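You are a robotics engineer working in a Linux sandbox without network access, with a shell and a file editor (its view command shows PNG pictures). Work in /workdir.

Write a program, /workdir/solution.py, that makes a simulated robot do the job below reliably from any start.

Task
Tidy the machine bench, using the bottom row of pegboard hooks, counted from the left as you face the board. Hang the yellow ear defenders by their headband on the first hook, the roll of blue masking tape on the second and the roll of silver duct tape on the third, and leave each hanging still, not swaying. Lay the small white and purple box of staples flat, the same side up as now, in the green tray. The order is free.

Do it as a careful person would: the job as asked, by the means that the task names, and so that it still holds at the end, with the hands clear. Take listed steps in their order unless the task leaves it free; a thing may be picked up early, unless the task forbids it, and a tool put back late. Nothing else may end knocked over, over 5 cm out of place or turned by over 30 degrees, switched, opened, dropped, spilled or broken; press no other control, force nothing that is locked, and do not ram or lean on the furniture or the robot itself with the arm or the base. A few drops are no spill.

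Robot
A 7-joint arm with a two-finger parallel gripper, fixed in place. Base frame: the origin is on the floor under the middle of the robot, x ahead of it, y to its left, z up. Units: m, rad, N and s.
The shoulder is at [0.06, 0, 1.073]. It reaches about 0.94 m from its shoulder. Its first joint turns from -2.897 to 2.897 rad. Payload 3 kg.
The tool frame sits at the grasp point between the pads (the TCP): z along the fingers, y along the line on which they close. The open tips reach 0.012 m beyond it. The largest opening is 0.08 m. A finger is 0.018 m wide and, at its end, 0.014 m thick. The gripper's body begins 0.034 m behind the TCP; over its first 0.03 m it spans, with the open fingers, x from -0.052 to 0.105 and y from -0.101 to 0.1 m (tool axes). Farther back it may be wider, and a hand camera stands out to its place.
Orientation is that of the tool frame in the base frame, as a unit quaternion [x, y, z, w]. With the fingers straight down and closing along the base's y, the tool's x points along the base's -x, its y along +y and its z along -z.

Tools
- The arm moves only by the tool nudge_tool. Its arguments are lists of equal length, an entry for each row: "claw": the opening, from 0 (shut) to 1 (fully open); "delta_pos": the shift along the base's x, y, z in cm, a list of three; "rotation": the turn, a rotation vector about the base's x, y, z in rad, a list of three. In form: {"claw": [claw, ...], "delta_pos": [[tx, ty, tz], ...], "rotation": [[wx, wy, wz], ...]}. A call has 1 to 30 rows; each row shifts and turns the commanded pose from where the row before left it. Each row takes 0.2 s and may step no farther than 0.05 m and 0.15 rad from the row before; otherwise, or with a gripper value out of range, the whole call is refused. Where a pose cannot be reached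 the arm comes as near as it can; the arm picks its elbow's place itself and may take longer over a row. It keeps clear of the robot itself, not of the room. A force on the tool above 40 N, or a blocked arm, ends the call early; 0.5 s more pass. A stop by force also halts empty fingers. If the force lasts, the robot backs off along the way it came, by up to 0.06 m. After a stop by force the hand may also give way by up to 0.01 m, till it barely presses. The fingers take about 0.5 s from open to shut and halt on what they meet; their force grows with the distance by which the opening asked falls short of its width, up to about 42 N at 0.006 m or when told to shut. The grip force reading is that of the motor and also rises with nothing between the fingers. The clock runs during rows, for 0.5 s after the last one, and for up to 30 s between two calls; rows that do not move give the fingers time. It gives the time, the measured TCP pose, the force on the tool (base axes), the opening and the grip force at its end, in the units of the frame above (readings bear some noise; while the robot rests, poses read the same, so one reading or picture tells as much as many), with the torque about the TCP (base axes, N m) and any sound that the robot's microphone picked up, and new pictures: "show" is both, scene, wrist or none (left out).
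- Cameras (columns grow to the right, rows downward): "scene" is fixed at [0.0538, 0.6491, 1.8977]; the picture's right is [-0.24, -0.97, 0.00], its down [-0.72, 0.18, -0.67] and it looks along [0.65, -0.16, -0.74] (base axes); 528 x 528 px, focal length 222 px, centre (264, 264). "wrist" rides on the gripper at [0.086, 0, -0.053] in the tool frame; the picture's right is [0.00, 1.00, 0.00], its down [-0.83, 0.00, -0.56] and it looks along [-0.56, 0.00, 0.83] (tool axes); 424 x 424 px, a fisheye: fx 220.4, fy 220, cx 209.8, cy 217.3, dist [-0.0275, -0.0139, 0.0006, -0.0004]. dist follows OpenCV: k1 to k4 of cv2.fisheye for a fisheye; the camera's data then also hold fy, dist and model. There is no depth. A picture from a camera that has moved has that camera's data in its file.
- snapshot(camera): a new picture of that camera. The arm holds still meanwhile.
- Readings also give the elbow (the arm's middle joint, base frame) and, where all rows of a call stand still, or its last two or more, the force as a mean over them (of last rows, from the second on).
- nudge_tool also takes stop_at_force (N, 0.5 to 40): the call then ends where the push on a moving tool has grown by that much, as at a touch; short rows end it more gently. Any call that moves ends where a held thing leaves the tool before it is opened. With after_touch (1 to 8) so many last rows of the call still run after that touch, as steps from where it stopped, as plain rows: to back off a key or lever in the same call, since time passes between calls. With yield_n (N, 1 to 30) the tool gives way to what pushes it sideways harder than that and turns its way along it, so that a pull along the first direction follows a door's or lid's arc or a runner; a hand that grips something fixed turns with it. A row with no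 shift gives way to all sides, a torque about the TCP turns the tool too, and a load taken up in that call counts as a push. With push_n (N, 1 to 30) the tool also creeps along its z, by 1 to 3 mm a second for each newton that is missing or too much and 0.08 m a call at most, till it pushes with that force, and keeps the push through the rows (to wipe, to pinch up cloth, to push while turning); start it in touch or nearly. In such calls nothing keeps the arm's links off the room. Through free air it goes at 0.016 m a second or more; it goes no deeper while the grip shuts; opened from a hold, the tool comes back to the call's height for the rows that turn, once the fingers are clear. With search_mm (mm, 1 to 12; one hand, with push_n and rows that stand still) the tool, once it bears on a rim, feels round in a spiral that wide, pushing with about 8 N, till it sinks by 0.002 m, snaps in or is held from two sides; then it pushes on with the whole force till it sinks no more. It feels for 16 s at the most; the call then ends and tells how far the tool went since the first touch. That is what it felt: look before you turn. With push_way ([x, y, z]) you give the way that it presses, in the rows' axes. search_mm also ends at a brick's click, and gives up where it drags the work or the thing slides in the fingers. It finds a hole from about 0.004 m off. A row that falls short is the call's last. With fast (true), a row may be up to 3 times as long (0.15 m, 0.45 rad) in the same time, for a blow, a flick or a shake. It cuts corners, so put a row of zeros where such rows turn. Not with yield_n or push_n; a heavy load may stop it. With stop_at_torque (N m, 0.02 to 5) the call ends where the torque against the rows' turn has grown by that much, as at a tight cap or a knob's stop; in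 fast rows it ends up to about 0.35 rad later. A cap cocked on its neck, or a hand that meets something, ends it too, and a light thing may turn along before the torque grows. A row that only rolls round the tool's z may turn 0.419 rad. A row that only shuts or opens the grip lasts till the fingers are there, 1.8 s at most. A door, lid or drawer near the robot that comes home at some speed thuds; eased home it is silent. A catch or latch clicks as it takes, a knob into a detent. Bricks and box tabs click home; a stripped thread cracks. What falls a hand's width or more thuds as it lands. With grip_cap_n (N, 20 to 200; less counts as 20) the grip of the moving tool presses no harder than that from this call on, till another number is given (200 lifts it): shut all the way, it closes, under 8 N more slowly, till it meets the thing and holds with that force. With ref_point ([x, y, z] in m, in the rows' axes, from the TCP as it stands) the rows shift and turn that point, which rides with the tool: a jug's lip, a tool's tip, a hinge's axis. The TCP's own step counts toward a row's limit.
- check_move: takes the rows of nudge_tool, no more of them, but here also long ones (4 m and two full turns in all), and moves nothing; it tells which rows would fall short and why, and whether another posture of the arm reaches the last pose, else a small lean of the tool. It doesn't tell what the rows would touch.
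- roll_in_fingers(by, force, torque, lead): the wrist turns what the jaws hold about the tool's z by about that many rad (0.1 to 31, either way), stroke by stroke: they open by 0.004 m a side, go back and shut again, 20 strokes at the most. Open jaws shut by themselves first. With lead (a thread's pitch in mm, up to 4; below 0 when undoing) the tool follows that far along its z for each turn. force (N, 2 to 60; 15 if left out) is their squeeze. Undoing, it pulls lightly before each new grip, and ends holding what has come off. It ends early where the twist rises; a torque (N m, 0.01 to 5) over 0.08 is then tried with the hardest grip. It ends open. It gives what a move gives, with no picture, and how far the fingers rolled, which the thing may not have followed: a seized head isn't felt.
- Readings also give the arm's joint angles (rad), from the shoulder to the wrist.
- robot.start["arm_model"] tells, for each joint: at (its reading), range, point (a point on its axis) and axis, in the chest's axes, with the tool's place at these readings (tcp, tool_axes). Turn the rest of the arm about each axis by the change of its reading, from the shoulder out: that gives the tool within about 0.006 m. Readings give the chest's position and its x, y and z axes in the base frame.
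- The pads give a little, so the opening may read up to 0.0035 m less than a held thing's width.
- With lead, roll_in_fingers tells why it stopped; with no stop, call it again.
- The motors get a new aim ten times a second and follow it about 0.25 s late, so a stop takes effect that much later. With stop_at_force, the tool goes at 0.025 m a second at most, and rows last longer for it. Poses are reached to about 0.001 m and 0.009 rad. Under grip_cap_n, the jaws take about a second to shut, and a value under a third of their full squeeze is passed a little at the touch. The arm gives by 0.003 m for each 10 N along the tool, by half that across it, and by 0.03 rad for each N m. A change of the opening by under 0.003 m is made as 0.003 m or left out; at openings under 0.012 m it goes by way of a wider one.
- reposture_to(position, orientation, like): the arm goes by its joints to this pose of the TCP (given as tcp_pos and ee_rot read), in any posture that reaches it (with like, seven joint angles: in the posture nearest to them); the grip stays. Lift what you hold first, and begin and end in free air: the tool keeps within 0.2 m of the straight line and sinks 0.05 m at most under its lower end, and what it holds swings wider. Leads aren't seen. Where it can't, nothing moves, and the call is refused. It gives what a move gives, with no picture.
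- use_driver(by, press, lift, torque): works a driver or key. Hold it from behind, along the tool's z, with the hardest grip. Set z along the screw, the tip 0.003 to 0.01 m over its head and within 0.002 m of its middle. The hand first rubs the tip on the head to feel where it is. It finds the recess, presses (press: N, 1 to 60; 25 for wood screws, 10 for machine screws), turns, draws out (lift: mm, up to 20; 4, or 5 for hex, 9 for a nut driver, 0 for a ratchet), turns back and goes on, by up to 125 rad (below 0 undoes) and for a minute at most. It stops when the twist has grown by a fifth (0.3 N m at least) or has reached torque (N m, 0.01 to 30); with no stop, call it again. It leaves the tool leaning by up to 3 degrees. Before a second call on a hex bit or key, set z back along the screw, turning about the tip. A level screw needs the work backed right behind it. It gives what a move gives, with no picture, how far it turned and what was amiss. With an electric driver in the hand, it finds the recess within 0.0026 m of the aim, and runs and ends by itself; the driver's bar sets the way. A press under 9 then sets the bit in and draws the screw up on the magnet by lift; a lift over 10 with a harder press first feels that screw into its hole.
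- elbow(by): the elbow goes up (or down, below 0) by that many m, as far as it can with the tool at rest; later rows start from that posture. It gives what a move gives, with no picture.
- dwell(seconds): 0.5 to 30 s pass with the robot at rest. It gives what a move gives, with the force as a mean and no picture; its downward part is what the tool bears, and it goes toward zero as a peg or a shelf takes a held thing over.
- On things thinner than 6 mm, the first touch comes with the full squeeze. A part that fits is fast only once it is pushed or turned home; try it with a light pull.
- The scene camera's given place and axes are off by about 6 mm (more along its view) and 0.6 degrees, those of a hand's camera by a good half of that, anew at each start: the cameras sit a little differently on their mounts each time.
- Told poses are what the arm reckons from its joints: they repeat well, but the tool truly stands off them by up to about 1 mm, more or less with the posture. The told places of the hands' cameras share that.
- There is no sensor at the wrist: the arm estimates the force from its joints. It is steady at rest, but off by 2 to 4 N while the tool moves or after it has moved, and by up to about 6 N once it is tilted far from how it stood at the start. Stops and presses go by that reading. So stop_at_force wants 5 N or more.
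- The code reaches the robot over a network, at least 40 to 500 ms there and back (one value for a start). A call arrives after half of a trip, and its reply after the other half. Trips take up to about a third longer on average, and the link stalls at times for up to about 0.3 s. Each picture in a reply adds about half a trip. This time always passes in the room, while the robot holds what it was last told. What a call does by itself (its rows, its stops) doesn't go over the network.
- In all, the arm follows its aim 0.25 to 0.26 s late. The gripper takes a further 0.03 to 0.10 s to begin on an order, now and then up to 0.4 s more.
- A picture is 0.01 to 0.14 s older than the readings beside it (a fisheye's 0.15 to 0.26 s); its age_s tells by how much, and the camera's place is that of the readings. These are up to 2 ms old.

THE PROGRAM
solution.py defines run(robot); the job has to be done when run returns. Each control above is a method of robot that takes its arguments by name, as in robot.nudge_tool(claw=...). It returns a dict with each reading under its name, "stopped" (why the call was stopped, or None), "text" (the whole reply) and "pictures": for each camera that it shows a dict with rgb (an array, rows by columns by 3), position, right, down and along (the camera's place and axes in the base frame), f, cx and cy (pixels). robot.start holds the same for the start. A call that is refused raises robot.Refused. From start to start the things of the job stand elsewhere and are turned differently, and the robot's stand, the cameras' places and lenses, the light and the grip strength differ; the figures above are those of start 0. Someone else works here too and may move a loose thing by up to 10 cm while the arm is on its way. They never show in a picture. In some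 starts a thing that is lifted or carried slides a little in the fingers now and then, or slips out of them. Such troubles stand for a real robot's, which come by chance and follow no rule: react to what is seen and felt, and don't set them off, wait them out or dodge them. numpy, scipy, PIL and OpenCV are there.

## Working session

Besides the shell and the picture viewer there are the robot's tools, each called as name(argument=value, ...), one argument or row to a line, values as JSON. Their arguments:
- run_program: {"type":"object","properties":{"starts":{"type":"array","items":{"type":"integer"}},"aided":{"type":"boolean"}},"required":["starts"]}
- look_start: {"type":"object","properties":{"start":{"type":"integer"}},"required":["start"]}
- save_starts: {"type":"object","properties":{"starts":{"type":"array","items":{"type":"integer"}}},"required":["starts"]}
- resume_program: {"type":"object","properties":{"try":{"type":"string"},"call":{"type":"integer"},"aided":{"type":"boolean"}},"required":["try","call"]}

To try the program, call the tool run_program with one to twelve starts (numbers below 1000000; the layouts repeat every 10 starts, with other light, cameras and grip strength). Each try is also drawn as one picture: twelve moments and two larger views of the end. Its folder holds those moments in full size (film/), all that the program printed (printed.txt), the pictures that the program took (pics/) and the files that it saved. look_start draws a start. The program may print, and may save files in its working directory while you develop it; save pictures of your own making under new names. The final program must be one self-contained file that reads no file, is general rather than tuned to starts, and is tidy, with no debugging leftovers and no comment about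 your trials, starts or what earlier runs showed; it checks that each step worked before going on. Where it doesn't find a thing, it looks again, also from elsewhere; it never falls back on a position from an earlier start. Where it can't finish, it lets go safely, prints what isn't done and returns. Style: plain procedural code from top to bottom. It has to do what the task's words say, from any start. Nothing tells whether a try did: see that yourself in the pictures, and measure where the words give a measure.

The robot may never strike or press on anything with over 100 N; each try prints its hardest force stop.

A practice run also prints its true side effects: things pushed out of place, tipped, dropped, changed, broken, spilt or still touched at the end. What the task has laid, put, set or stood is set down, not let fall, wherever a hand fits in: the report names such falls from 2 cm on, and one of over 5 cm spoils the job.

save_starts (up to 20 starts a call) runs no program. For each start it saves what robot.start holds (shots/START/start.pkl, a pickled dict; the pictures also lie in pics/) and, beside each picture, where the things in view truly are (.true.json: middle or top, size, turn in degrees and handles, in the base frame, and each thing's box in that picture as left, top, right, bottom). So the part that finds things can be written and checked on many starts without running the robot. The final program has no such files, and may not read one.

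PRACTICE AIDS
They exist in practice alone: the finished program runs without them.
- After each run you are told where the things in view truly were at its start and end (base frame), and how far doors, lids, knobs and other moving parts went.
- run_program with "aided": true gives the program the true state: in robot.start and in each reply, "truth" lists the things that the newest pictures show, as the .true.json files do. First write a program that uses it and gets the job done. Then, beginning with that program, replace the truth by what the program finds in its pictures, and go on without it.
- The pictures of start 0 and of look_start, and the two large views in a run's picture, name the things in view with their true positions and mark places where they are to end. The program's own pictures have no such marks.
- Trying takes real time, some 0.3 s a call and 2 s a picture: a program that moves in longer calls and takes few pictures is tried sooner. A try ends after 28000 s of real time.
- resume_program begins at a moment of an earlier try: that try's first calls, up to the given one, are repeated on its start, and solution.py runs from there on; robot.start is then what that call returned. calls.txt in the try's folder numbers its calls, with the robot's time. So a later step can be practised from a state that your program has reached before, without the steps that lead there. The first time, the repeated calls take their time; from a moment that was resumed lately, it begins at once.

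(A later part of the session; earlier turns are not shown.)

View /workdir/dev/z.png

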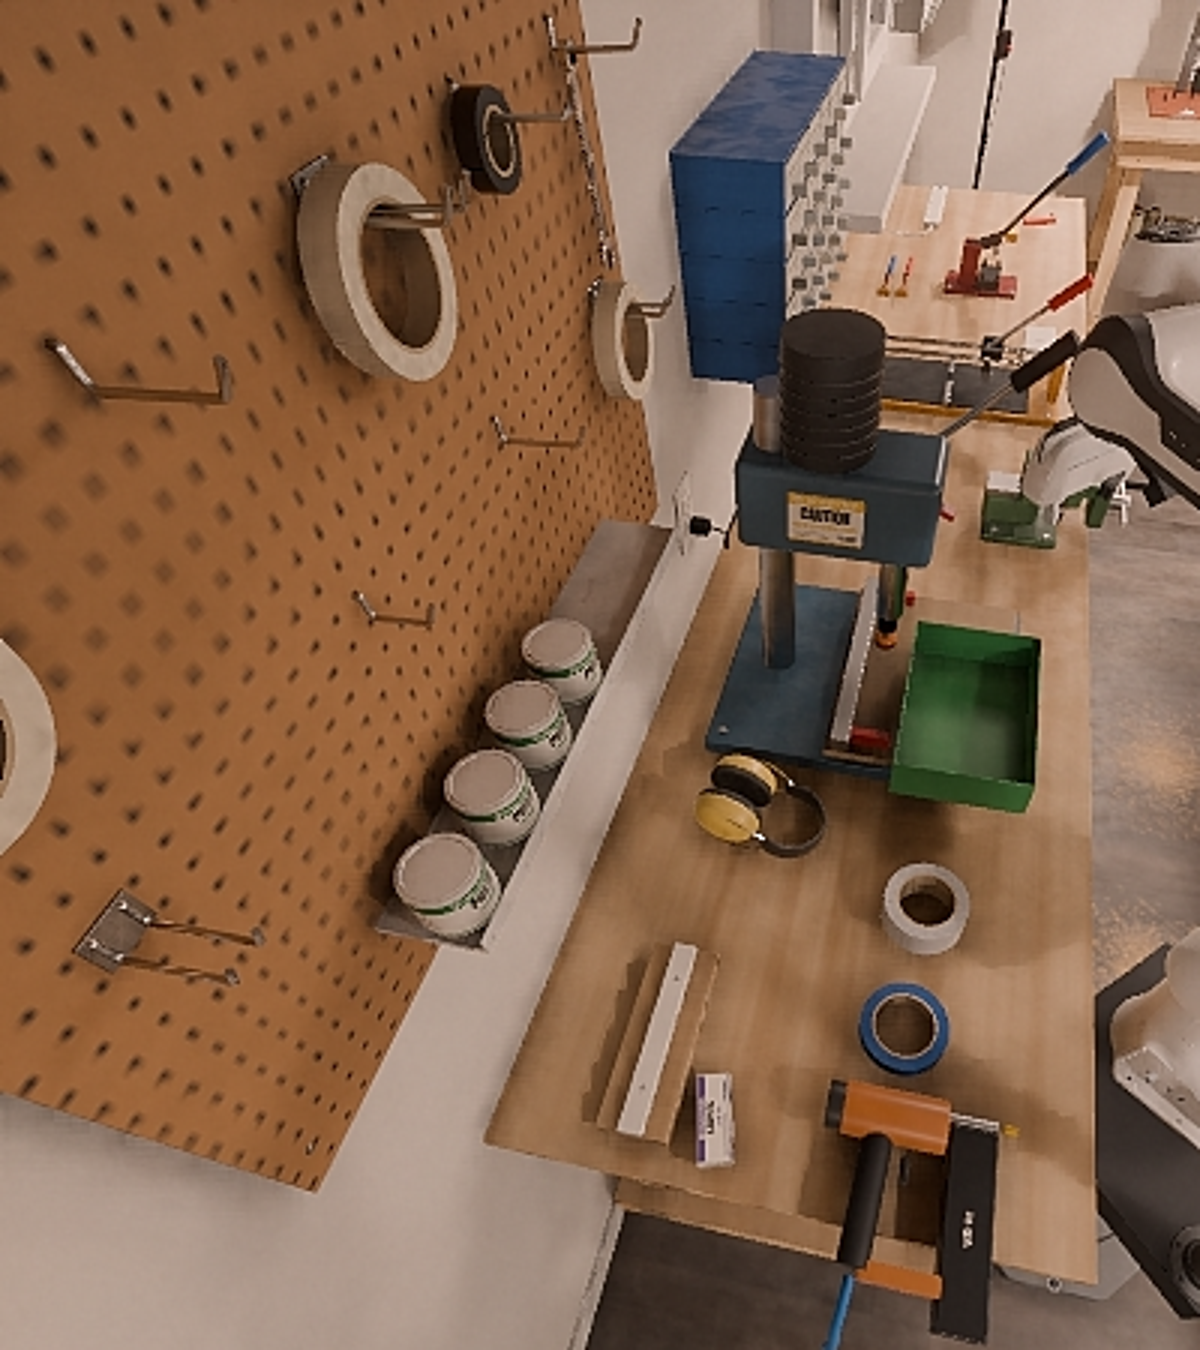

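```bash
cd /workdir; cat > dev/kin.py <<'E'
import numpy as np, pickle
from scipy.spatial.transform import Rotation as Rot
d=pickle.load(open('/workdir/shots/0/start.pkl','rb'))
M=d['arm_model']; CH=np.array([0,0,1.073])
AT=np.array(M['at']); PT=np.array(M['point'])+CH; AX=np.array(M['axis']); AX/=np.linalg.norm(AX,axis=1)[:,None]
LIM=np.array(M['range']); TCP=np.array(M['tcp'])+CH; TA=np.array(M['tool_axes']).T
def rod(a,t):
    K=np.array([[0,-a[2],a[1]],[a[2],0,-a[0]],[-a[1],a[0],0]])
    return np.eye(3)+np.sin(t)*K+(1-np.cos(t))*K@K
def fk(q):
    R=np.eye(3);t=np.zeros(3);P=[];A=[]
    for i in range(7):
        P.append(R@PT[i]+t);A.append(R@AX[i])
        r=rod(AX[i],q[i]-AT[i]); t=t+R@(PT[i]-r@PT[i]); R=R@r
    return R@TCP+t,R@TA,np.array(P),np.array(A)
def ik(p,R,q0,n=100,pref=None):
    q=np.array(q0,float)
    for _ in range(n):
        c,Rc,P,A=fk(q)
        e=np.r_[p-c,0.3*Rot.from_matrix(R@Rc.T).as_rotvec()]
        if np.linalg.norm(e)<1e-4 and pref is None: break
        J=np.r_[np.cross(A,c-P).T,0.3*A.T]
        dq=J.T@np.linalg.solve(J@J.T+1e-4*np.eye(6),e)
        if pref is not None:
            dq+=0.1*(np.eye(7)-np.linalg.pinv(J)@J)@(pref-q)
        dq*=min(1,0.3/max(1e-9,np.abs(dq).max()))
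        q=np.clip(q+dq,LIM[:,0],LIM[:,1])
    c,Rc,P,A=fk(q)
    return q,np.linalg.norm(p-c),np.linalg.norm(Rot.from_matrix(R@Rc.T).as_rotvec())
if __name__=='__main__':
    np.set_printoptions(precision=3,suppress=True)
    for hook,name in (((0.827,0.418),'s4'),((0.877,0.268),'s1'),((0.877,0.418),'worst'),((0.827-0.042+0.06,0.368+0.042),'s2')):
      for dn,dz in ((0,0),(0,-0.03),(-0.02,-0.06),(0.02,0)):
       for yaw,pitch in ((0,0),(0.2,0),(0.3,0.2),(0,0.3)):
        R0=np.array([[0,0,1],[0,-1,0],[1,0,0.]]).T
        R0=np.array([[0,0,1.],[0,-1,0],[1,0,0]])
        R=rod([0,0,1],yaw)@rod([0,1,0],-pitch)@R0
        best=min((ik(np.array([hook[0]+dn,hook[1],1.503+dz]),R,[0.4,0.5,0,0.8,s,0.4,-3.0]) for s in (-0.5,0,0.5)),key=lambda r:r[1])
        print(name,dn,dz,yaw,pitch,best[0],round(best[1],4),round(best[2],3))
E
python3 dev/kin.py
cat > solution.py <<'E'
import numpy as np, pickle
from scipy.spatial.transform import Rotation as Rot
np.set_printoptions(precision=4,suppress=True)
def run(robot):
    st={'r':robot.start}
    log=[]
    def pose():
        return np.array(st['r']['tcp_pos']),Rot.from_quat(st['r']['ee_rot']).as_matrix()
    def go(p,R,claw=1.0,show=None):
        p0,R0=pose()
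        rv=Rot.from_matrix(R@R0.T).as_rotvec(); d=p-p0
        n=int(max(1,np.ceil(np.linalg.norm(d)/0.04),np.ceil(np.linalg.norm(rv)/0.13)))
        r=robot.nudge_tool(claw=[claw]*(n+2),delta_pos=[list(d*100/n)]*n+[[0,0,0]]*2,rotation=[list(rv/n)]*n+[[0,0,0]]*2,**({'show':show} if show else {}))
        st['r']=r
        print('go',p,'->',r['tcp_pos'],r['stopped'],r['joint angles'],r['ft_force'])
        log.append(r)
        return r
    T={t['name']:t for t in robot.start['truth'] if t.get('tilt',0)==0}
    print(robot.start.keys())
    h=[np.array(T[f'bottom {k} pegboard hook']['top']) for k in ('left','second','third')]
    l=h[0]-h[2]; l[2]=0; l/=np.linalg.norm(l); up=np.array([0,0,1.]); n=np.cross(l,up)
    W=np.array([n,l,up]).T
    def ori(pitch,roll,yaw=0):
        return W@Rot.from_euler('z',yaw).as_matrix()@Rot.from_euler('y',-pitch).as_matrix()@np.diag([-1,1,-1.])@Rot.from_euler('z',roll).as_matrix()
    p,R=pose()
    l2=h[1]@l
    go(W@[0.45,l2,1.35],ori(0,0),show='both')
    print(log[-1]['text'])
    for nm in ('ear defenders','masking tape','duct tape','staple box'):
        c=np.array(T[nm]['centre'])
        cn=min(c@n,0.62)
        go(W@[cn+0.02,c@l,1.2],ori(0,0))
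        go(W@[cn,c@l,1.06],ori(-0.2,0),show='wrist')
        go(W@[cn+0.02,c@l,1.2],ori(0,0))
    go(W@[0.5,l2,1.4],ori(0.5,0))
    go(W@[0.55,l2,1.45],ori(1.0,0),show='both')
    go(W@[0.62,l2,1.52],ori(1.57,-1.5))
    go(W@[0.62,l2,1.52],ori(1.57,-3.14),show='both')
    for k in range(3):
        go(h[k]-n*0.12+up*0.0-l*0.07,ori(1.57,-3.14),show='wrist')
        go(h[k]-n*0.12+up*0.0+l*0.04,ori(1.57,-3.14),show='wrist')
        go(h[k]-n*0.12+up*0.06,ori(1.57,-3.14),show='wrist')
    pickle.dump(log,open('log.pkl','wb'))
E
```

```text
s4 0 0 0 0 [ 0.749  0.936 -0.942  0.403 -0.013  0.547 -2.4  ] 0.0438 0.047
s4 0 0 0.2 0 [ 0.643  0.922 -0.632  0.362  0.005  0.414 -2.633] 0.0357 0.036
s4 0 0 0.3 0.2 [ 0.598  0.94  -0.636  0.412 -0.063  0.11  -2.53 ] 0.0399 0.041
s4 0 0 0 0.3 [ 0.86   1.02  -1.406  0.567 -0.103  0.255 -1.98 ] 0.0327 0.025
s4 0 -0.03 0 0 [ 0.818  0.946 -1.038  0.498 -0.014  0.486 -2.347] 0.0263 0.021
s4 0 -0.03 0.2 0 [ 0.725  0.884 -0.716  0.531 -0.018  0.311 -2.579] 0.0199 0.018
s4 0 -0.03 0.3 0.2 [ 0.674  0.963 -0.772  0.493 -0.016  0.045 -2.491] 0.0187 0.015
s4 0 -0.03 0 0.3 [ 0.853  1.079 -1.478  0.55  -0.083  0.257 -1.913] 0.0185 0.011
s4 -0.02 -0.06 0 0 [ 0.824  0.834 -0.751  0.623 -0.53   0.461 -2.114] 0.0 0.0
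s4 -0.02 -0.06 0.2 0 [ 0.657  0.72  -0.362  0.737 -0.752  0.256 -2.167] 0.0 0.0
s4 -0.02 -0.06 0.3 0.2 [ 0.866  0.9   -0.988  0.798 -0.095 -0.109 -2.314] 0.0 0.0
s4 -0.02 -0.06 0 0.3 [ 1.016  1.209 -1.734  0.804  0.227  0.157 -2.008] 0.0 0.0
s4 0.02 0 0 0 [ 0.689  0.964 -0.888  0.344 -0.003  0.555 -2.417] 0.061 0.066
s4 0.02 0 0.2 0 [ 0.588  0.966 -0.585  0.285  0.018  0.431 -2.653] 0.0533 0.048
s4 0.02 0 0.3 0.2 [ 0.524  1.054 -0.605  0.2    0.016  0.196 -2.599] 0.0545 0.038
s4 0.02 0 0 0.3 [ 0.722  1.037 -1.328  0.386 -0.085  0.321 -1.989] 0.051 0.039
s1 0 0 0 0 [ 0.491  0.905 -0.688  0.389  0.001  0.422 -2.604] 0.0231 0.025
s1 0 0 0.2 0 [ 0.373  0.919 -0.277  0.315  0.012  0.356 -2.925] 0.0203 0.011
s1 0 0 0.3 0.2 [ 0.332  0.875 -0.066  0.5   -0.004 -0.    -3.084] 0.0199 0.003
s1 0 0 0 0.3 [ 0.592  0.969 -1.179  0.547 -0.1    0.069 -2.111] 0.0211 0.019
s1 0 -0.03 0 0 [ 0.512  0.93  -0.742  0.416 -0.009  0.384 -2.555] 0.0076 0.009
s1 0 -0.03 0.2 0 [ 0.431  0.814 -0.324  0.586 -0.014  0.199 -2.892] 0.0058 0.002
s1 0 -0.03 0.3 0.2 [ 0.33   0.861 -0.071  0.594 -0.038 -0.083 -3.046] 0.01 0.003
s1 0 -0.03 0 0.3 [ 0.512  1.064 -1.257  0.388 -0.047  0.126 -2.039] 0.0062 0.005
s1 -0.02 -0.06 0 0 [ 0.575  0.623 -0.502  0.91  -0.813  0.206 -2.051] 0.0 0.0
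s1 -0.02 -0.06 0.2 0 [ 0.409  0.608 -0.238  0.958 -0.551  0.023 -2.455] 0.0 0.0
s1 -0.02 -0.06 0.3 0.2 [ 0.404  0.702 -0.17   0.947 -0.016 -0.273 -3.013] 0.0 0.0
s1 -0.02 -0.06 0 0.3 [ 0.88   1.122 -1.482  0.927  0.592 -0.122 -2.561] 0.0 0.0
s1 0.02 0 0 0 [ 0.434  0.951 -0.639  0.308  0.015  0.442 -2.621] 0.0422 0.041
s1 0.02 0 0.2 0 [ 0.34   0.992 -0.25   0.2    0.015  0.392 -2.936] 0.0413 0.013
s1 0.02 0 0.3 0.2 [ 0.305  0.975 -0.021  0.335 -0.019  0.064 -3.099] 0.0392 0.008
s1 0.02 0 0 0.3 [ 0.506  0.999 -1.166  0.43  -0.061  0.113 -2.103] 0.0434 0.037
worst 0 0 0 0 [ 0.596  1.033 -0.874  0.2    0.035  0.582 -2.423] 0.0858 0.062
worst 0 0 0.2 0 [ 0.537  1.021 -0.557  0.2    0.029  0.441 -2.664] 0.079 0.048
worst 0 0 0.3 0.2 [ 0.496  1.065 -0.544  0.2    0.013  0.179 -2.631] 0.0796 0.053
worst 0 0 0 0.3 [ 0.603  1.091 -1.304  0.222 -0.005  0.371 -2.029] 0.0766 0.051
worst 0 -0.03 0 0 [ 0.643  1.017 -0.872  0.317 -0.007  0.522 -2.386] 0.0706 0.074
worst 0 -0.03 0.2 0 [ 0.547  1.03  -0.568  0.247  0.014  0.397 -2.635] 0.0649 0.052
worst 0 -0.03 0.3 0.2 [ 0.496  1.095 -0.599  0.205  0.006  0.147 -2.568] 0.0683 0.05
worst 0 -0.03 0 0.3 [ 0.702  1.081 -1.38   0.39  -0.083  0.292 -1.911] 0.0633 0.042
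worst -0.02 -0.06 0 0 [ 0.799  0.973 -1.014  0.543 -0.038  0.42  -2.312] 0.0377 0.035
worst -0.02 -0.06 0.2 0 [ 0.635  0.981 -0.663  0.417 -0.02   0.309 -2.56 ] 0.0322 0.031
worst -0.02 -0.06 0.3 0.2 [ 0.647  1.015 -0.794  0.489 -0.015  0.001 -2.443] 0.0323 0.024
worst -0.02 -0.06 0 0.3 [ 0.791  1.156 -1.548  0.49  -0.02   0.256 -1.858] 0.0294 0.011
worst 0.02 0 0 0 [ 0.575  1.042 -0.845  0.2    0.034  0.563 -2.43 ] 0.1016 0.073
worst 0.02 0 0.2 0 [ 0.519  1.029 -0.526  0.2    0.026  0.425 -2.677] 0.095 0.056
worst 0.02 0 0.3 0.2 [ 0.478  1.072 -0.508  0.2    0.011  0.169 -2.651] 0.0963 0.062
worst 0.02 0 0 0.3 [ 0.579  1.109 -1.322  0.2    0.015  0.367 -2.021] 0.093 0.051
s2 0 0 0 0 [ 0.689  0.956 -0.889  0.356 -0.005  0.547 -2.422] 0.0552 0.061
s2 0 0 0.2 0 [ 0.587  0.955 -0.579  0.3    0.016  0.423 -2.662] 0.0477 0.043
s2 0 0 0.3 0.2 [ 0.517  1.048 -0.58   0.206  0.011  0.189 -2.618] 0.0496 0.036
s2 0 0 0 0.3 [ 0.808  1.04  -1.4    0.521 -0.055  0.253 -2.003] 0.042 0.028
s2 0 -0.03 0 0 [ 0.78   0.962 -1.026  0.476 -0.005  0.465 -2.354] 0.035 0.018
s2 0 -0.03 0.2 0 [ 0.623  0.951 -0.625  0.385 -0.01   0.357 -2.612] 0.0319 0.032
s2 0 -0.03 0.3 0.2 [ 0.634  0.937 -0.683  0.528 -0.054  0.011 -2.517] 0.0335 0.029
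s2 0 -0.03 0 0.3 [ 0.807  1.092 -1.471  0.515 -0.048  0.25  -1.93 ] 0.0286 0.016
s2 -0.02 -0.06 0 0 [ 0.828  0.973 -1.072  0.524 -0.026  0.456 -2.303] 0.0073 0.007
s2 -0.02 -0.06 0.2 0 [ 0.701  0.95  -0.751  0.467 -0.009  0.31  -2.545] 0.0005 0.0
s2 -0.02 -0.06 0.3 0.2 [ 0.667  1.018 -0.846  0.467 -0.001  0.023 -2.433] 0.0017 0.001
s2 -0.02 -0.06 0 0.3 [ 0.799  1.185 -1.671  0.477  0.168  0.28  -1.932] 0.0001 0.0
s2 0.02 0 0 0 [ 0.635  0.985 -0.848  0.299  0.009  0.554 -2.438] 0.0723 0.075
s2 0.02 0 0.2 0 [ 0.543  0.999 -0.55   0.227  0.027  0.438 -2.675] 0.0656 0.048
s2 0.02 0 0.3 0.2 [ 0.498  1.059 -0.548  0.2    0.014  0.181 -2.638] 0.0661 0.044
s2 0.02 0 0 0.3 [ 0.633  1.053 -1.254  0.293 -0.07   0.34  -2.023] 0.064 0.055
```

run_program(
  starts=[4],
  aided=true,
)

```text
start 4: the program ran to its end; ended at 59 s after 26 calls; force stops 0; side effects: none; picture: runs/002_start4/film.png
truly, at the start (base frame, m): ear defenders middle [0.661, -0.095, 0.921], turned 82.0 degrees; bottom left pegboard hook top [0.827, 0.418, 1.503], turned -90.0 degrees; masking tape middle [0.331, 0.151, 0.892], turned 11.0 degrees; bottom second pegboard hook top [0.843, 0.164, 1.502], turned -90.0 degrees; duct tape middle [0.414, -0.065, 0.904], turned 55.0 degrees; bottom third pegboard hook top [0.827, -0.064, 1.503], turned -90.0 degrees; staple box middle [0.8, 0.073, 0.892], turned 170.0 degrees; offcuts tray inside top [0.39, -0.32, 0.928], turned 90.0 degrees; putty jar middle [0.819, 0.037, 1.335], turned -89.0 degrees; putty jar middle [0.819, 0.118, 1.335], turned -94.0 degrees; putty jar middle [0.818, 0.199, 1.335], turned -96.0 degrees; putty jar middle [0.818, 0.284, 1.335], turned -91.0 degrees
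truly, at the end (base frame, m): ear defenders middle [0.661, -0.095, 0.921], turned 82.0 degrees; bottom left pegboard hook top [0.827, 0.418, 1.503], turned -90.0 degrees; masking tape middle [0.331, 0.151, 0.892], turned 11.0 degrees; bottom second pegboard hook top [0.843, 0.164, 1.502], turned -90.0 degrees; duct tape middle [0.414, -0.065, 0.904], turned 55.0 degrees; bottom third pegboard hook top [0.827, -0.064, 1.503], turned -90.0 degrees; staple box middle [0.8, 0.073, 0.892], turned 170.0 degrees; offcuts tray inside top [0.39, -0.32, 0.928], turned 90.0 degrees; masking tape middle [0.853, 0.037, 1.669], turned 79.0 degrees; insulating tape middle [0.858, -0.141, 1.688], turned 79.0 degrees; putty jar middle [0.819, 0.037, 1.335], turned -89.0 degrees; spanner middle [0.859, -0.318, 1.622], turned 168.0 degrees; masking tape middle [0.853, -0.318, 1.465], turned 79.0 degrees; putty jar middle [0.819, 0.118, 1.335], turned -94.0 degrees; putty jar middle [0.818, 0.199, 1.335], turned -96.0 degrees; putty jar middle [0.818, 0.284, 1.335], turned -91.0 degrees
truly, parts that move: borer quill slides from 0 (shut) to 50 (open) mm: -0 at the start, -0 to -0 on the way, -0 at the end; borer spindle turns from 0 (shut) to 360 (open) degrees: 0 at the start, 0 to 0 on the way, 0 at the end; nailer contact tip slides from 0 (shut) to 6 (open) mm: -0 at the start, -0 to -0 on the way, -0 at the end; nailer trigger slides from 0 (shut) to 8 (open) mm: -0 at the start, -0 to -0 on the way, -0 at the end
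.151, 1.2] None [0.195, -0.75, 0.199, 2.4, 0.136, 1.487, 0.33] [-0.6, -0.1, -0.1]
go [ 0.434 -0.065  1.2  ] -> [0.4344, -0.065, 1.1997] None [0.033, -0.576, -0.161, 2.29, -0.082, 1.421, -0.084] [-0.8, -0.4, 1.0]
go [ 0.414 -0.065  1.06 ] -> [0.4136, -0.0643, 1.0604] None [0.023, -0.454, -0.173, 2.52, -0.105, 1.271, -0.086] [-0.9, -0.2, 1.0]
go [ 0.434 -0.065  1.2  ] -> [0.4344, -0.065, 1.2001] None [0.051, -0.576, -0.169, 2.288, -0.098, 1.424, -0.08] [-0.4, -0.6, -0.6]
go [0.64  0.073 1.2  ] -> [0.6402, 0.0728, 1.1996] None [0.159, 0.072, -0.035, 1.648, 0.005, 1.424, 0.122] [-1.0, 0.1, 1.6]
go [0.62  0.073 1.06 ] -> [0.6195, 0.0725, 1.0609] None [0.152, 0.173, -0.031, 1.84, 0.028, 1.325, 0.11] [-0.4, -0.3, 0.1]
go [0.64  0.073 1.2  ] -> [0.6404, 0.0729, 1.2001] None [0.152, 0.075, -0.028, 1.641, 0.005, 1.429, 0.124] [-0.3, -1.3, 0.3]
go [0.5   0.164 1.4  ] -> [0.4998, 0.1639, 1.3999] None [0.225, -0.461, 0.145, 1.847, -0.115, 1.285, 0.379] [-0.7, -1.0, 1.9]
go [0.55  0.164 1.45 ] -> [0.5498, 0.1641, 1.4498] None [0.14, -0.51, 0.18, 2.007, -0.312, 0.698, 0.478] [-2.6, -2.0, 2.2]
go [0.62  0.164 1.52 ] -> [0.6206, 0.1637, 1.5192] None [-0.087, -0.323, 0.232, 1.845, -1.243, 0.138, -0.187] [-2.2, -2.1, 3.7]
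go [0.62  0.164 1.52 ] -> [0.6208, 0.1638, 1.5211] None [0.101, -0.311, 0.091, 1.833, -1.29, 0.199, -1.826] [-2.4, -0.9, 3.8]
go [0.707 0.348 1.503] -> [0.707, 0.3482, 1.5027] None [0.244, 0.187, 0.347, 1.299, -1.491, 0.585, -1.74] [-3.2, -2.6, 4.1]
go [0.707 0.458 1.503] -> [0.7066, 0.4581, 1.5037] None [0.483, 0.504, 0.403, 0.874, -1.552, 0.817, -1.876] [-2.7, -1.1, 3.9]
go [0.707 0.418 1.563] -> [0.707, 0.4175, 1.5626] None [0.454, 0.525, 0.433, 0.714, -1.438, 0.824, -2.073] [-3.0, -1.1, 4.4]
go [0.723 0.094 1.502] -> [0.7234, 0.0945, 1.5028] None [-0.103, -0.03, 0.122, 1.595, -1.258, 0.021, -1.878] [-2.4, -2.6, 4.2]
go [0.723 0.204 1.502] -> [0.7228, 0.2043, 1.5018] None [0.016, 0.026, 0.243, 1.499, -1.407, 0.262, -1.745] [-2.4, -2.3, 3.2]
go [0.723 0.164 1.562] -> [0.7231, 0.1636, 1.5613] None [-0.024, 0.037, 0.227, 1.414, -1.023, 0.237, -2.129] [-1.7, -2.3, 4.0]
go [ 0.707 -0.134  1.503] -> [0.7079, -0.1341, 1.5028] None [1.229, -0.305, -1.215, 1.775, 0.237, -0.105, -3.663] [-2.9, -2.3, 3.9]
go [ 0.707 -0.024  1.503] -> [0.7067, -0.0235, 1.5033] None [0.478, -0.124, -0.499, 1.838, -0.106, -0.155, -3.094] [-2.9, -1.7, 4.6]
go [ 0.707 -0.064  1.563] -> [0.7065, -0.0638, 1.5636] None [0.927, -0.138, -0.934, 1.644, 0.098, 0.012, -3.348] [-2.5, -2.3, 4.0]
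```

```bash
cd /workdir; ls runs/002_start4 runs/002_start4/*/; head -c 2500 runs/002_start4/printed.txt; cat runs/002_start4/calls.txt | head -5
cat > dev/mont.py <<'E'
import sys,glob
from PIL import Image, ImageDraw
def mont(files,out,cols=3,scale=1.0):
    ims=[Image.open(f).convert('RGB') for f in files]
    w=int(max(i.width for i in ims)*scale);h=int(max(i.height for i in ims)*scale)
    W=Image.new('RGB',(w*cols,h*((len(ims)+cols-1)//cols)))
    for k,(i,f) in enumerate(zip(ims,files)):
        i=i.resize((int(i.width*scale),int(i.height*scale)),Image.BICUBIC)
        ImageDraw.Draw(i).text((2,2),f.split('/')[-1],fill=(255,255,0))
        W.paste(i,(k%cols*w,k//cols*h))
    W.save(out)
if __name__=='__main__':
    mont(sys.argv[3:],'/workdir/dev/z.png',int(sys.argv[1]),float(sys.argv[2]))
E

```

```text
runs/002_start4:
calls.txt
film
film.png
log.pkl
pics
printed.txt
solution.py

runs/002_start4/film/:
00_0s.png
01_2s.png
02_9s.png
03_16s.png
04_22s.png
05_28s.png
06_33s.png
07_40s.png
08_46s.png
09_53s.png
10_59s.png
11_59s.png

runs/002_start4/pics/:
000_scene.json
000_scene.png
000_wrist.json
000_wrist.png
001_scene.json
001_scene.png
001_wrist.json
001_wrist.png
003_wrist.json
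003_wrist.png
007_wrist.json
007_wrist.png
011_wrist.json
011_wrist.png
015_wrist.json
015_wrist.png
019_scene.json
019_scene.png
019_wrist.json
019_wrist.png
021_scene.json
021_scene.png
021_wrist.json
021_wrist.png
022_wrist.json
022_wrist.png
023_wrist.json
023_wrist.png
024_wrist.json
024_wrist.png
026_wrist.json
026_wrist.png
027_wrist.json
027_wrist.png
028_wrist.json
028_wrist.png
030_wrist.json
030_wrist.png
031_wrist.json
031_wrist.png
032_wrist.json
032_wrist.png
dict_keys(['stopped', 'text', 't', 'tcp_pos', 'ee_rot', 'ft_force', 'torque', 'width', 'gripper_force', 'joint angles', 'elbow', 'chest position', 'chest axes', 'truth', 'pictures', 'arm_model'])
go [0.45  0.164 1.35 ] -> [0.4496, 0.1643, 1.3498] None [0.192, -0.337, 0.155, 1.7, 0.052, 1.775, 0.349] [-1.1, -0.3, 1.3]
t: 2.0
tcp_pos: [0.4496, 0.1643, 1.3498]
ee_rot: [0.0, 1.0, 0.0, 0.0]
ft_force: [-1.1, -0.3, 1.3]
mean force: [-1.19, -0.14, 0.83]
torque: [0.18, 0.07, -0.17]
width: 0.08
gripper_force: 0.2
joint angles: [0.192, -0.337, 0.155, 1.7, 0.052, 1.775, 0.349]
elbow: [0.031, 0.0068, 1.3979]
joints allow a turn about the tool's z of: [1.745, -4.189]
chest position: [-0.0002, 0.0, 1.073]
chest axes: [[1.0, 0.0, 0.0], [0.0, 1.0, 0.0], [0.0, 0.0, 1.0]]
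go [ 0.64  -0.095  1.2  ] -> [0.6403, -0.0956, 1.2007] None [-0.019, 0.084, -0.15, 1.632, 0.012, 1.428, -0.171] [-0.3, -0.1, 0.2]
go [ 0.62  -0.095  1.06 ] -> [0.6207, -0.0936, 1.0598] None [-0.019, 0.188, -0.145, 1.824, -0.01, 1.326, -0.161] [-0.5, 0.3, 0.7]
go [ 0.64  -0.095  1.2  ] -> [0.6394, -0.0955, 1.2002] None [-0.028, 0.082, -0.145, 1.634, 0.023, 1.428, -0.178] [-0.6, -1.4, 0.8]
go [0.351 0.151 1.2  ] -> [0.3512, 0.1508, 1.1998] None [0.19, -0.75, 0.204, 2.398, 0.136, 1.489, 0.333] [0.2, -1.0, 1.1]
go [0.331 0.151 1.06 ] -> [0.3314, 0.1505, 1.0605] None [0.218, -0.651, 0.218, 2.663, 0.209, 1.306, 0.304] [-0.8, -0.1, 0.8]
go [0.351 0.151 1.2  ] -> [0.3507, 0.151, 1.2] None [0.195, -0.75, 0.199, 2.4, 0.136, 1.487, 0.33] [-0.6, -0.1, -0.1]
go [ 0.434 -0.065  1.2  ] -> [0.4344, -0.065, 1.1997] None [0.033, -0.576, -0.161, 2.29, -0.082, 1.421, -0.084] [-0.8, -0.4, 1.0]
go [ 0.414 -0.065  1.06 ] -> [0.4136, -0.0643, 1.0604] None [0.023, -0.454, -0.173, 2.52, -0.105, 1.271, -0.086] [-0.9, -0.2, 1.0]
go [ 0.434 -0.065  1.2  ] -> [0.4344, -0.065, 1.2001] None [0.051, -0.576, -0.169, 2.288, -0.098, 1.424, -0.08] [-0.4, -0.6, -0.6]
go [0.64  0.073 1.2  ] -> [0.6402, 0.0728, 1.1996] None [0.159, 0.072, -0.035, 1.648, 0.005, 1.424, 0.122] [-1.0, 0.1, 1.6]
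go [0.62  0.073 1.06 ] -> [0.6195, 0.0725, 1.0609] None [0.152, 0.173, -0.031, 1.84, 0.028, 1.325, 0.11] [-0.4, -0.3, 0.1]
go [0.64  0.073 1.2  ] -> [0.6404, 0.0729, 1.2001] None [0.152, 0.075, -0.028, 1.641, 0.005, 1.429, 0.124] [-0.3, -1.3, 0.3]
go [0.5   0.164 1.4  ] -> [0.4998, 0.1639, 1.3999] None [0.225, -0.461, 0.145, 1.847, -0.115, 1.285, 0.379] [-0.7, -1.0, 1.9]
go [0.55  0.164 1.45 ] -> [0.5498, 0.1641, 1.4498] None [0.14, -0.51, 0.18, 2.007, -0.312,1 2.0 s nudge_tool
2 5.1 s nudge_tool
3 7.0 s nudge_tool
4 9.0 s nudge_tool
5 12.1 s nudge_tool
```

View /workdir/runs/002_start4/film.png

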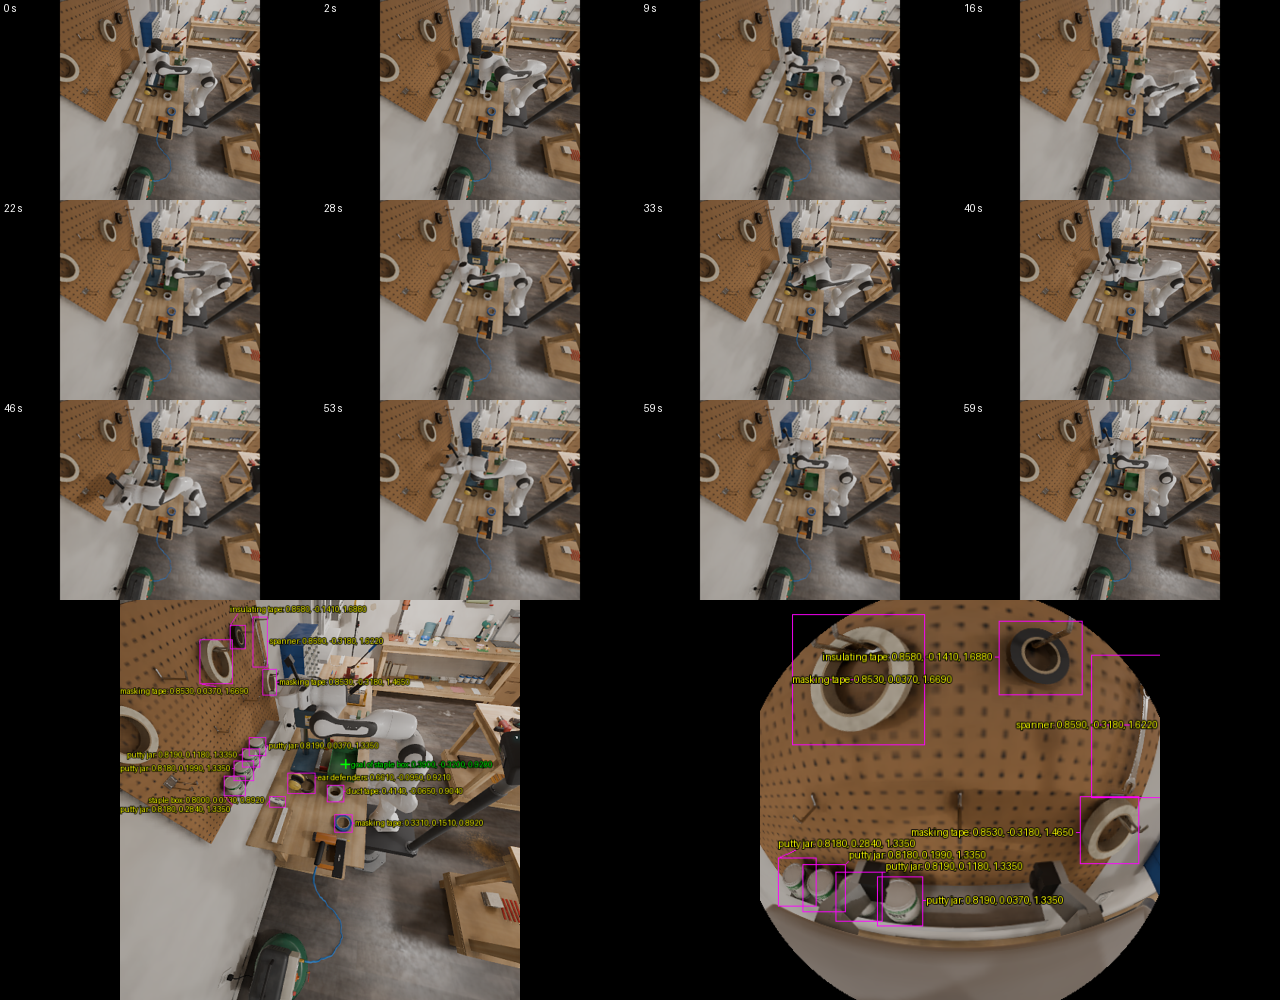

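```bash
cd /workdir; P=runs/002_start4/pics; python3 dev/mont.py 3 1.25 $P/0{03,07,11,15,19,21}_wrist.png; cp dev/z.png dev/z1.png;  python3 dev/mont.py 3 1.25 $P/0{22,23,26,27,30,31}_wrist.png
```

```text
(no output)
```

View /workdir/dev/z1.png

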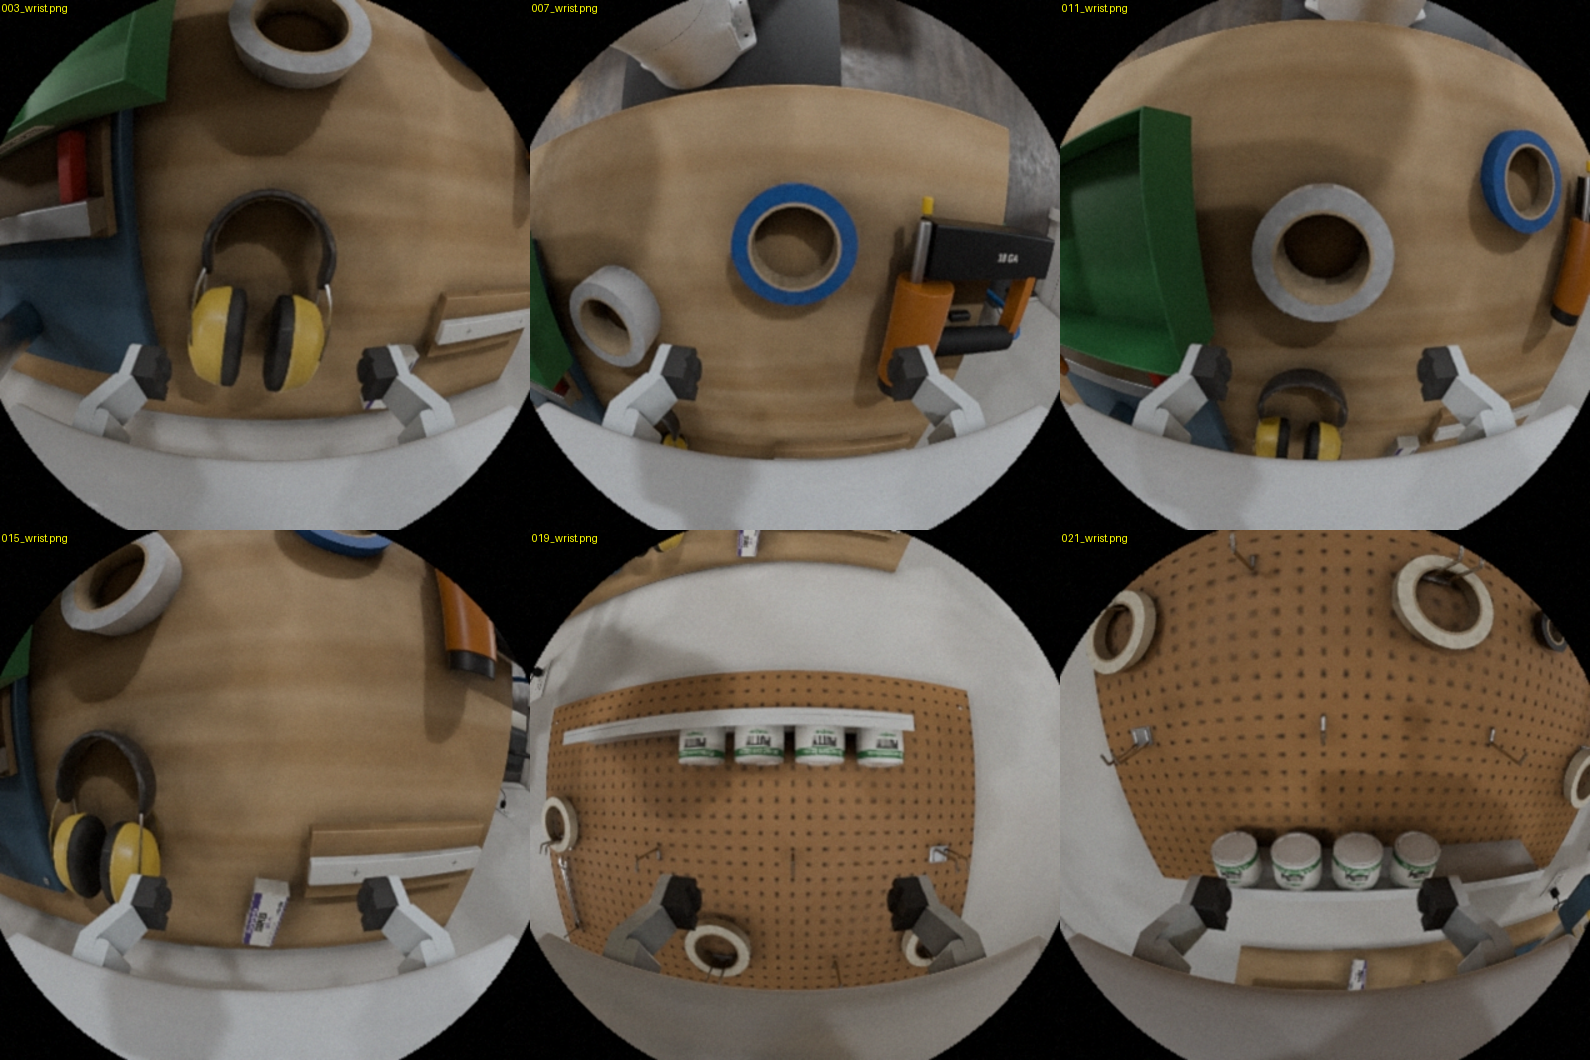

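View /workdir/dev/z.png

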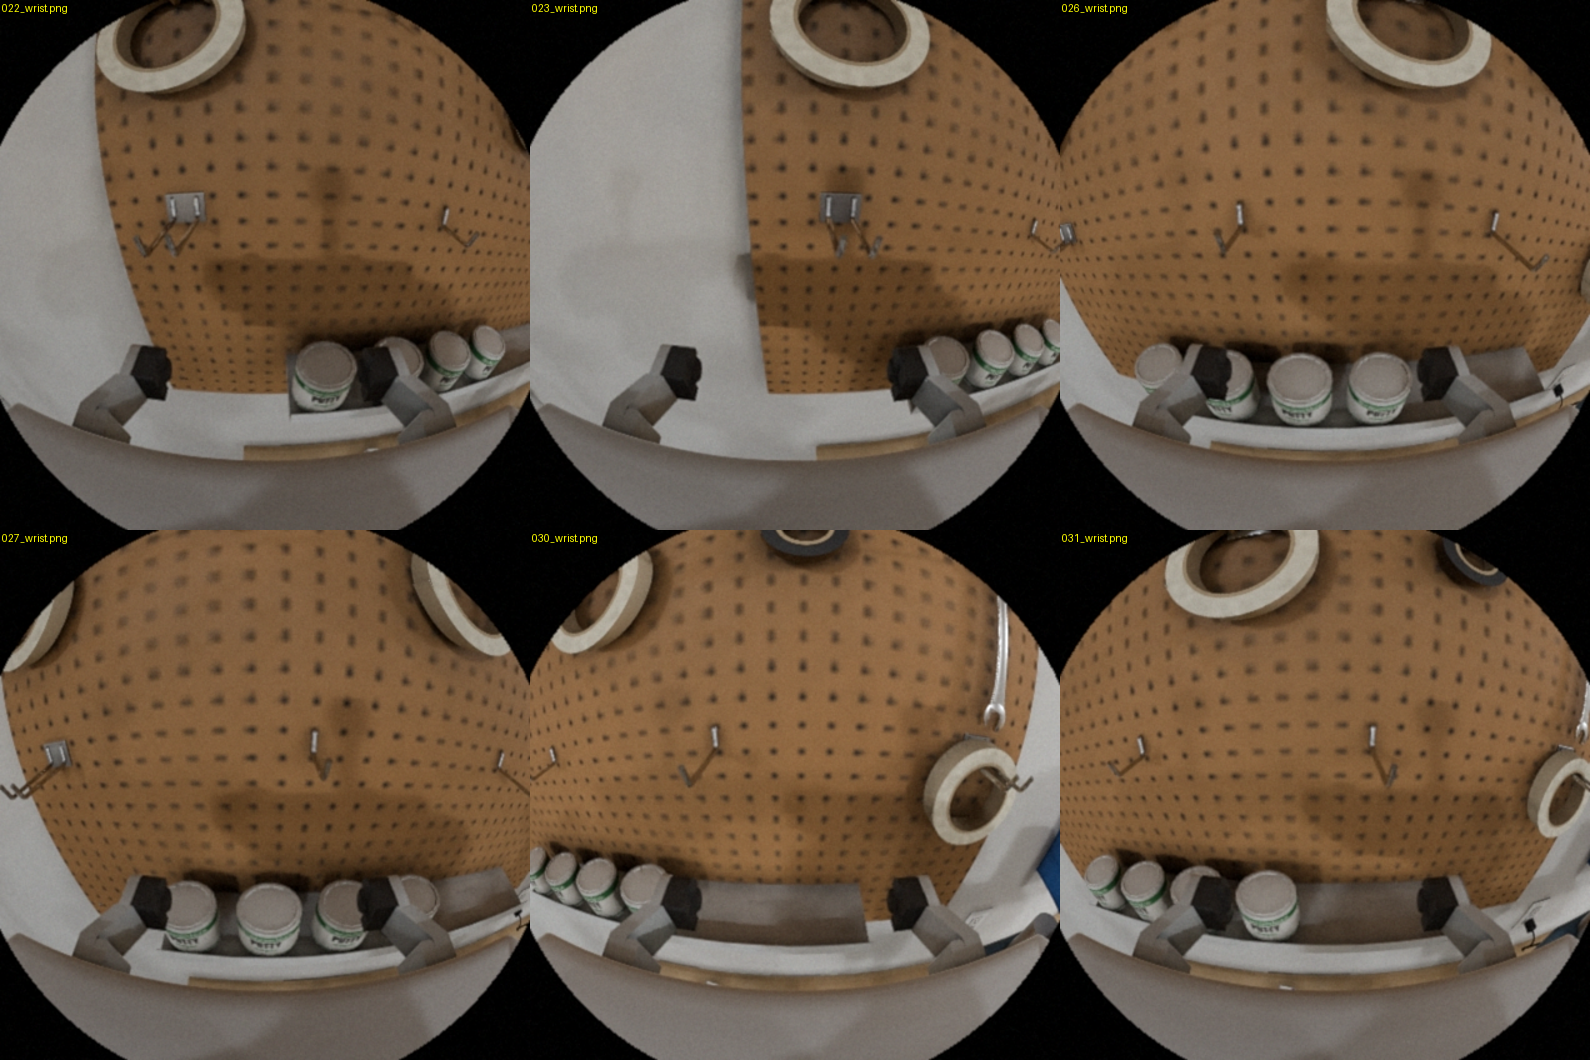

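```bash
cd /workdir; cat > dev/cam.py <<'E'
import numpy as np, cv2, json
from PIL import Image
np.set_printoptions(precision=4,suppress=True,linewidth=160)
def load(path):
    c=json.load(open(path.replace('.png','.json')))
    for k in ('position','right','down','along','dist'):
        if k in c: c[k]=np.array(c[k])
    c['rgb']=np.array(Image.open(path).convert('RGB'))
    return c
def project(c,P):
    v=(np.asarray(P,float)-c['position'])@np.array([c['right'],c['down'],c['along']]).T
    x,y,z=v[...,0],v[...,1],v[...,2]
    if 'dist' in c:
        r=np.maximum(np.hypot(x,y),1e-9); t=np.arctan2(r,z); k=c['dist']; t2=t*t
        s=t*(1+t2*(k[0]+t2*(k[1]+t2*(k[2]+t2*k[3]))))/r
        s=np.where(t>1.3,1e4/r,s)
        return np.stack([c['f']*x*s+c['cx'],c['fy']*y*s+c['cy']],-1)
    z=np.maximum(z,1e-6)
    return np.stack([c['f']*x/z+c['cx'],c['f']*y/z+c['cy']],-1)
def rays(c,uv):
    uv=np.asarray(uv,float)
    x=(uv[...,0]-c['cx'])/c['f']; y=(uv[...,1]-c['cy'])/c.get('fy',c['f'])
    if 'dist' in c:
        r=np.maximum(np.hypot(x,y),1e-9); t=r.copy(); k=c['dist']
        for _ in range(12):
            t2=np.minimum(t*t,2); t=r/(1+t2*(k[0]+t2*(k[1]+t2*(k[2]+t2*k[3]))))
        v=np.stack([x/r*np.sin(t),y/r*np.sin(t),np.cos(t)],-1)
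    else:
        v=np.stack([x,y,np.ones_like(x)],-1); v/=np.linalg.norm(v,axis=-1,keepdims=True)
    return v@np.array([c['right'],c['down'],c['along']])
def rect(c,o,ex,ey,w,h,res):
    u,v=np.meshgrid((np.arange(w)-w/2)*res,(np.arange(h)-h/2)*res)
    P=np.asarray(o)+u[...,None]*np.asarray(ex)+v[...,None]*np.asarray(ey)
    m=project(c,P).astype(np.float32)
    return cv2.remap(c['rgb'],m[...,0],m[...,1],cv2.INTER_CUBIC)
def tri(cs,uvs):
    A=np.zeros((3,3));b=np.zeros(3)
    for c,uv in zip(cs,uvs):
        d=rays(c,uv);Q=np.eye(3)-np.outer(d,d);A+=Q;b+=Q@c['position']
    P=np.linalg.solve(A,b)
    return P,[np.round(project(c,P)-uv,1) for c,uv in zip(cs,uvs)]
E
cat > dev/t1.py <<'E'
from cam import *
P='/workdir/runs/002_start4/pics/'
C={k:load(P+f'{k:03d}_wrist.png') for k in (19,21,22,23,24,26,27,28,30,31,32)}
for x in np.arange(0.855,0.89,0.002):
    out=[]
    for a,b,y in ((22,23,0.38),(26,27,0.15),(30,31,-0.08),(19,21,0.15),(26,28,0.12)):
        I=[cv2.cvtColor(rect(C[k],[x,y,1.48],[0,-1,0],[0,0,-1],160,120,0.001),cv2.COLOR_RGB2GRAY).astype(np.float32) for k in (a,b)]
        I=[cv2.GaussianBlur(i,(0,0),1)-cv2.GaussianBlur(i,(0,0),5) for i in I]
        out.append(np.corrcoef(I[0].ravel(),I[1].ravel())[0,1])
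    print(round(x,3),np.round(out,2))
rows=[]
for ks,h in (((22,23,24),(0.827,0.418,1.503)),((26,27,28),(0.843,0.164,1.502)),((30,31,32),(0.827,-0.064,1.503))):
    row=[]
    for k in ks:
        u=project(C[k],h); x0,y0=int(u[0])-40,int(u[1])-45
        im=cv2.resize(C[k]['rgb'][y0:y0+80,x0:x0+80],None,fx=6,fy=6,interpolation=cv2.INTER_CUBIC)
        cv2.circle(im,(int((u[0]-x0+.5)*6),int((u[1]-y0+.5)*6)),3,(0,255,0),-1)
        cv2.putText(im,f'{k} {x0},{y0}',(5,15),0,0.5,(255,255,0))
        row.append(im)
    rows.append(np.hstack(row))
Image.fromarray(np.vstack(rows)).save('z.png')
E
cd dev; python3 t1.py
```

```text
0.855 [-0.08 -0.12 -0.1  -0.13 -0.08]
0.857 [-0.07 -0.12 -0.11 -0.11 -0.11]
0.859 [-0.07 -0.12 -0.12 -0.08 -0.14]
0.861 [-0.06 -0.13 -0.13 -0.07 -0.14]
0.863 [-0.04 -0.14 -0.11 -0.08 -0.12]
0.865 [-0.01 -0.13 -0.06 -0.09 -0.05]
0.867 [ 0.05 -0.09  0.05 -0.1   0.05]
0.869 [ 0.15  0.02  0.24 -0.07  0.19]
0.871 [0.3  0.21 0.46 0.01 0.36]
0.873 [0.48 0.44 0.64 0.15 0.54]
0.875 [0.6  0.63 0.73 0.31 0.69]
0.877 [0.65 0.73 0.71 0.48 0.78]
0.879 [0.63 0.74 0.62 0.59 0.8 ]
0.881 [0.58 0.68 0.51 0.61 0.75]
0.883 [0.51 0.58 0.39 0.54 0.66]
0.885 [0.43 0.45 0.28 0.39 0.53]
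0.887 [0.33 0.3  0.18 0.21 0.37]
0.889 [0.22 0.16 0.1  0.05 0.22]
```

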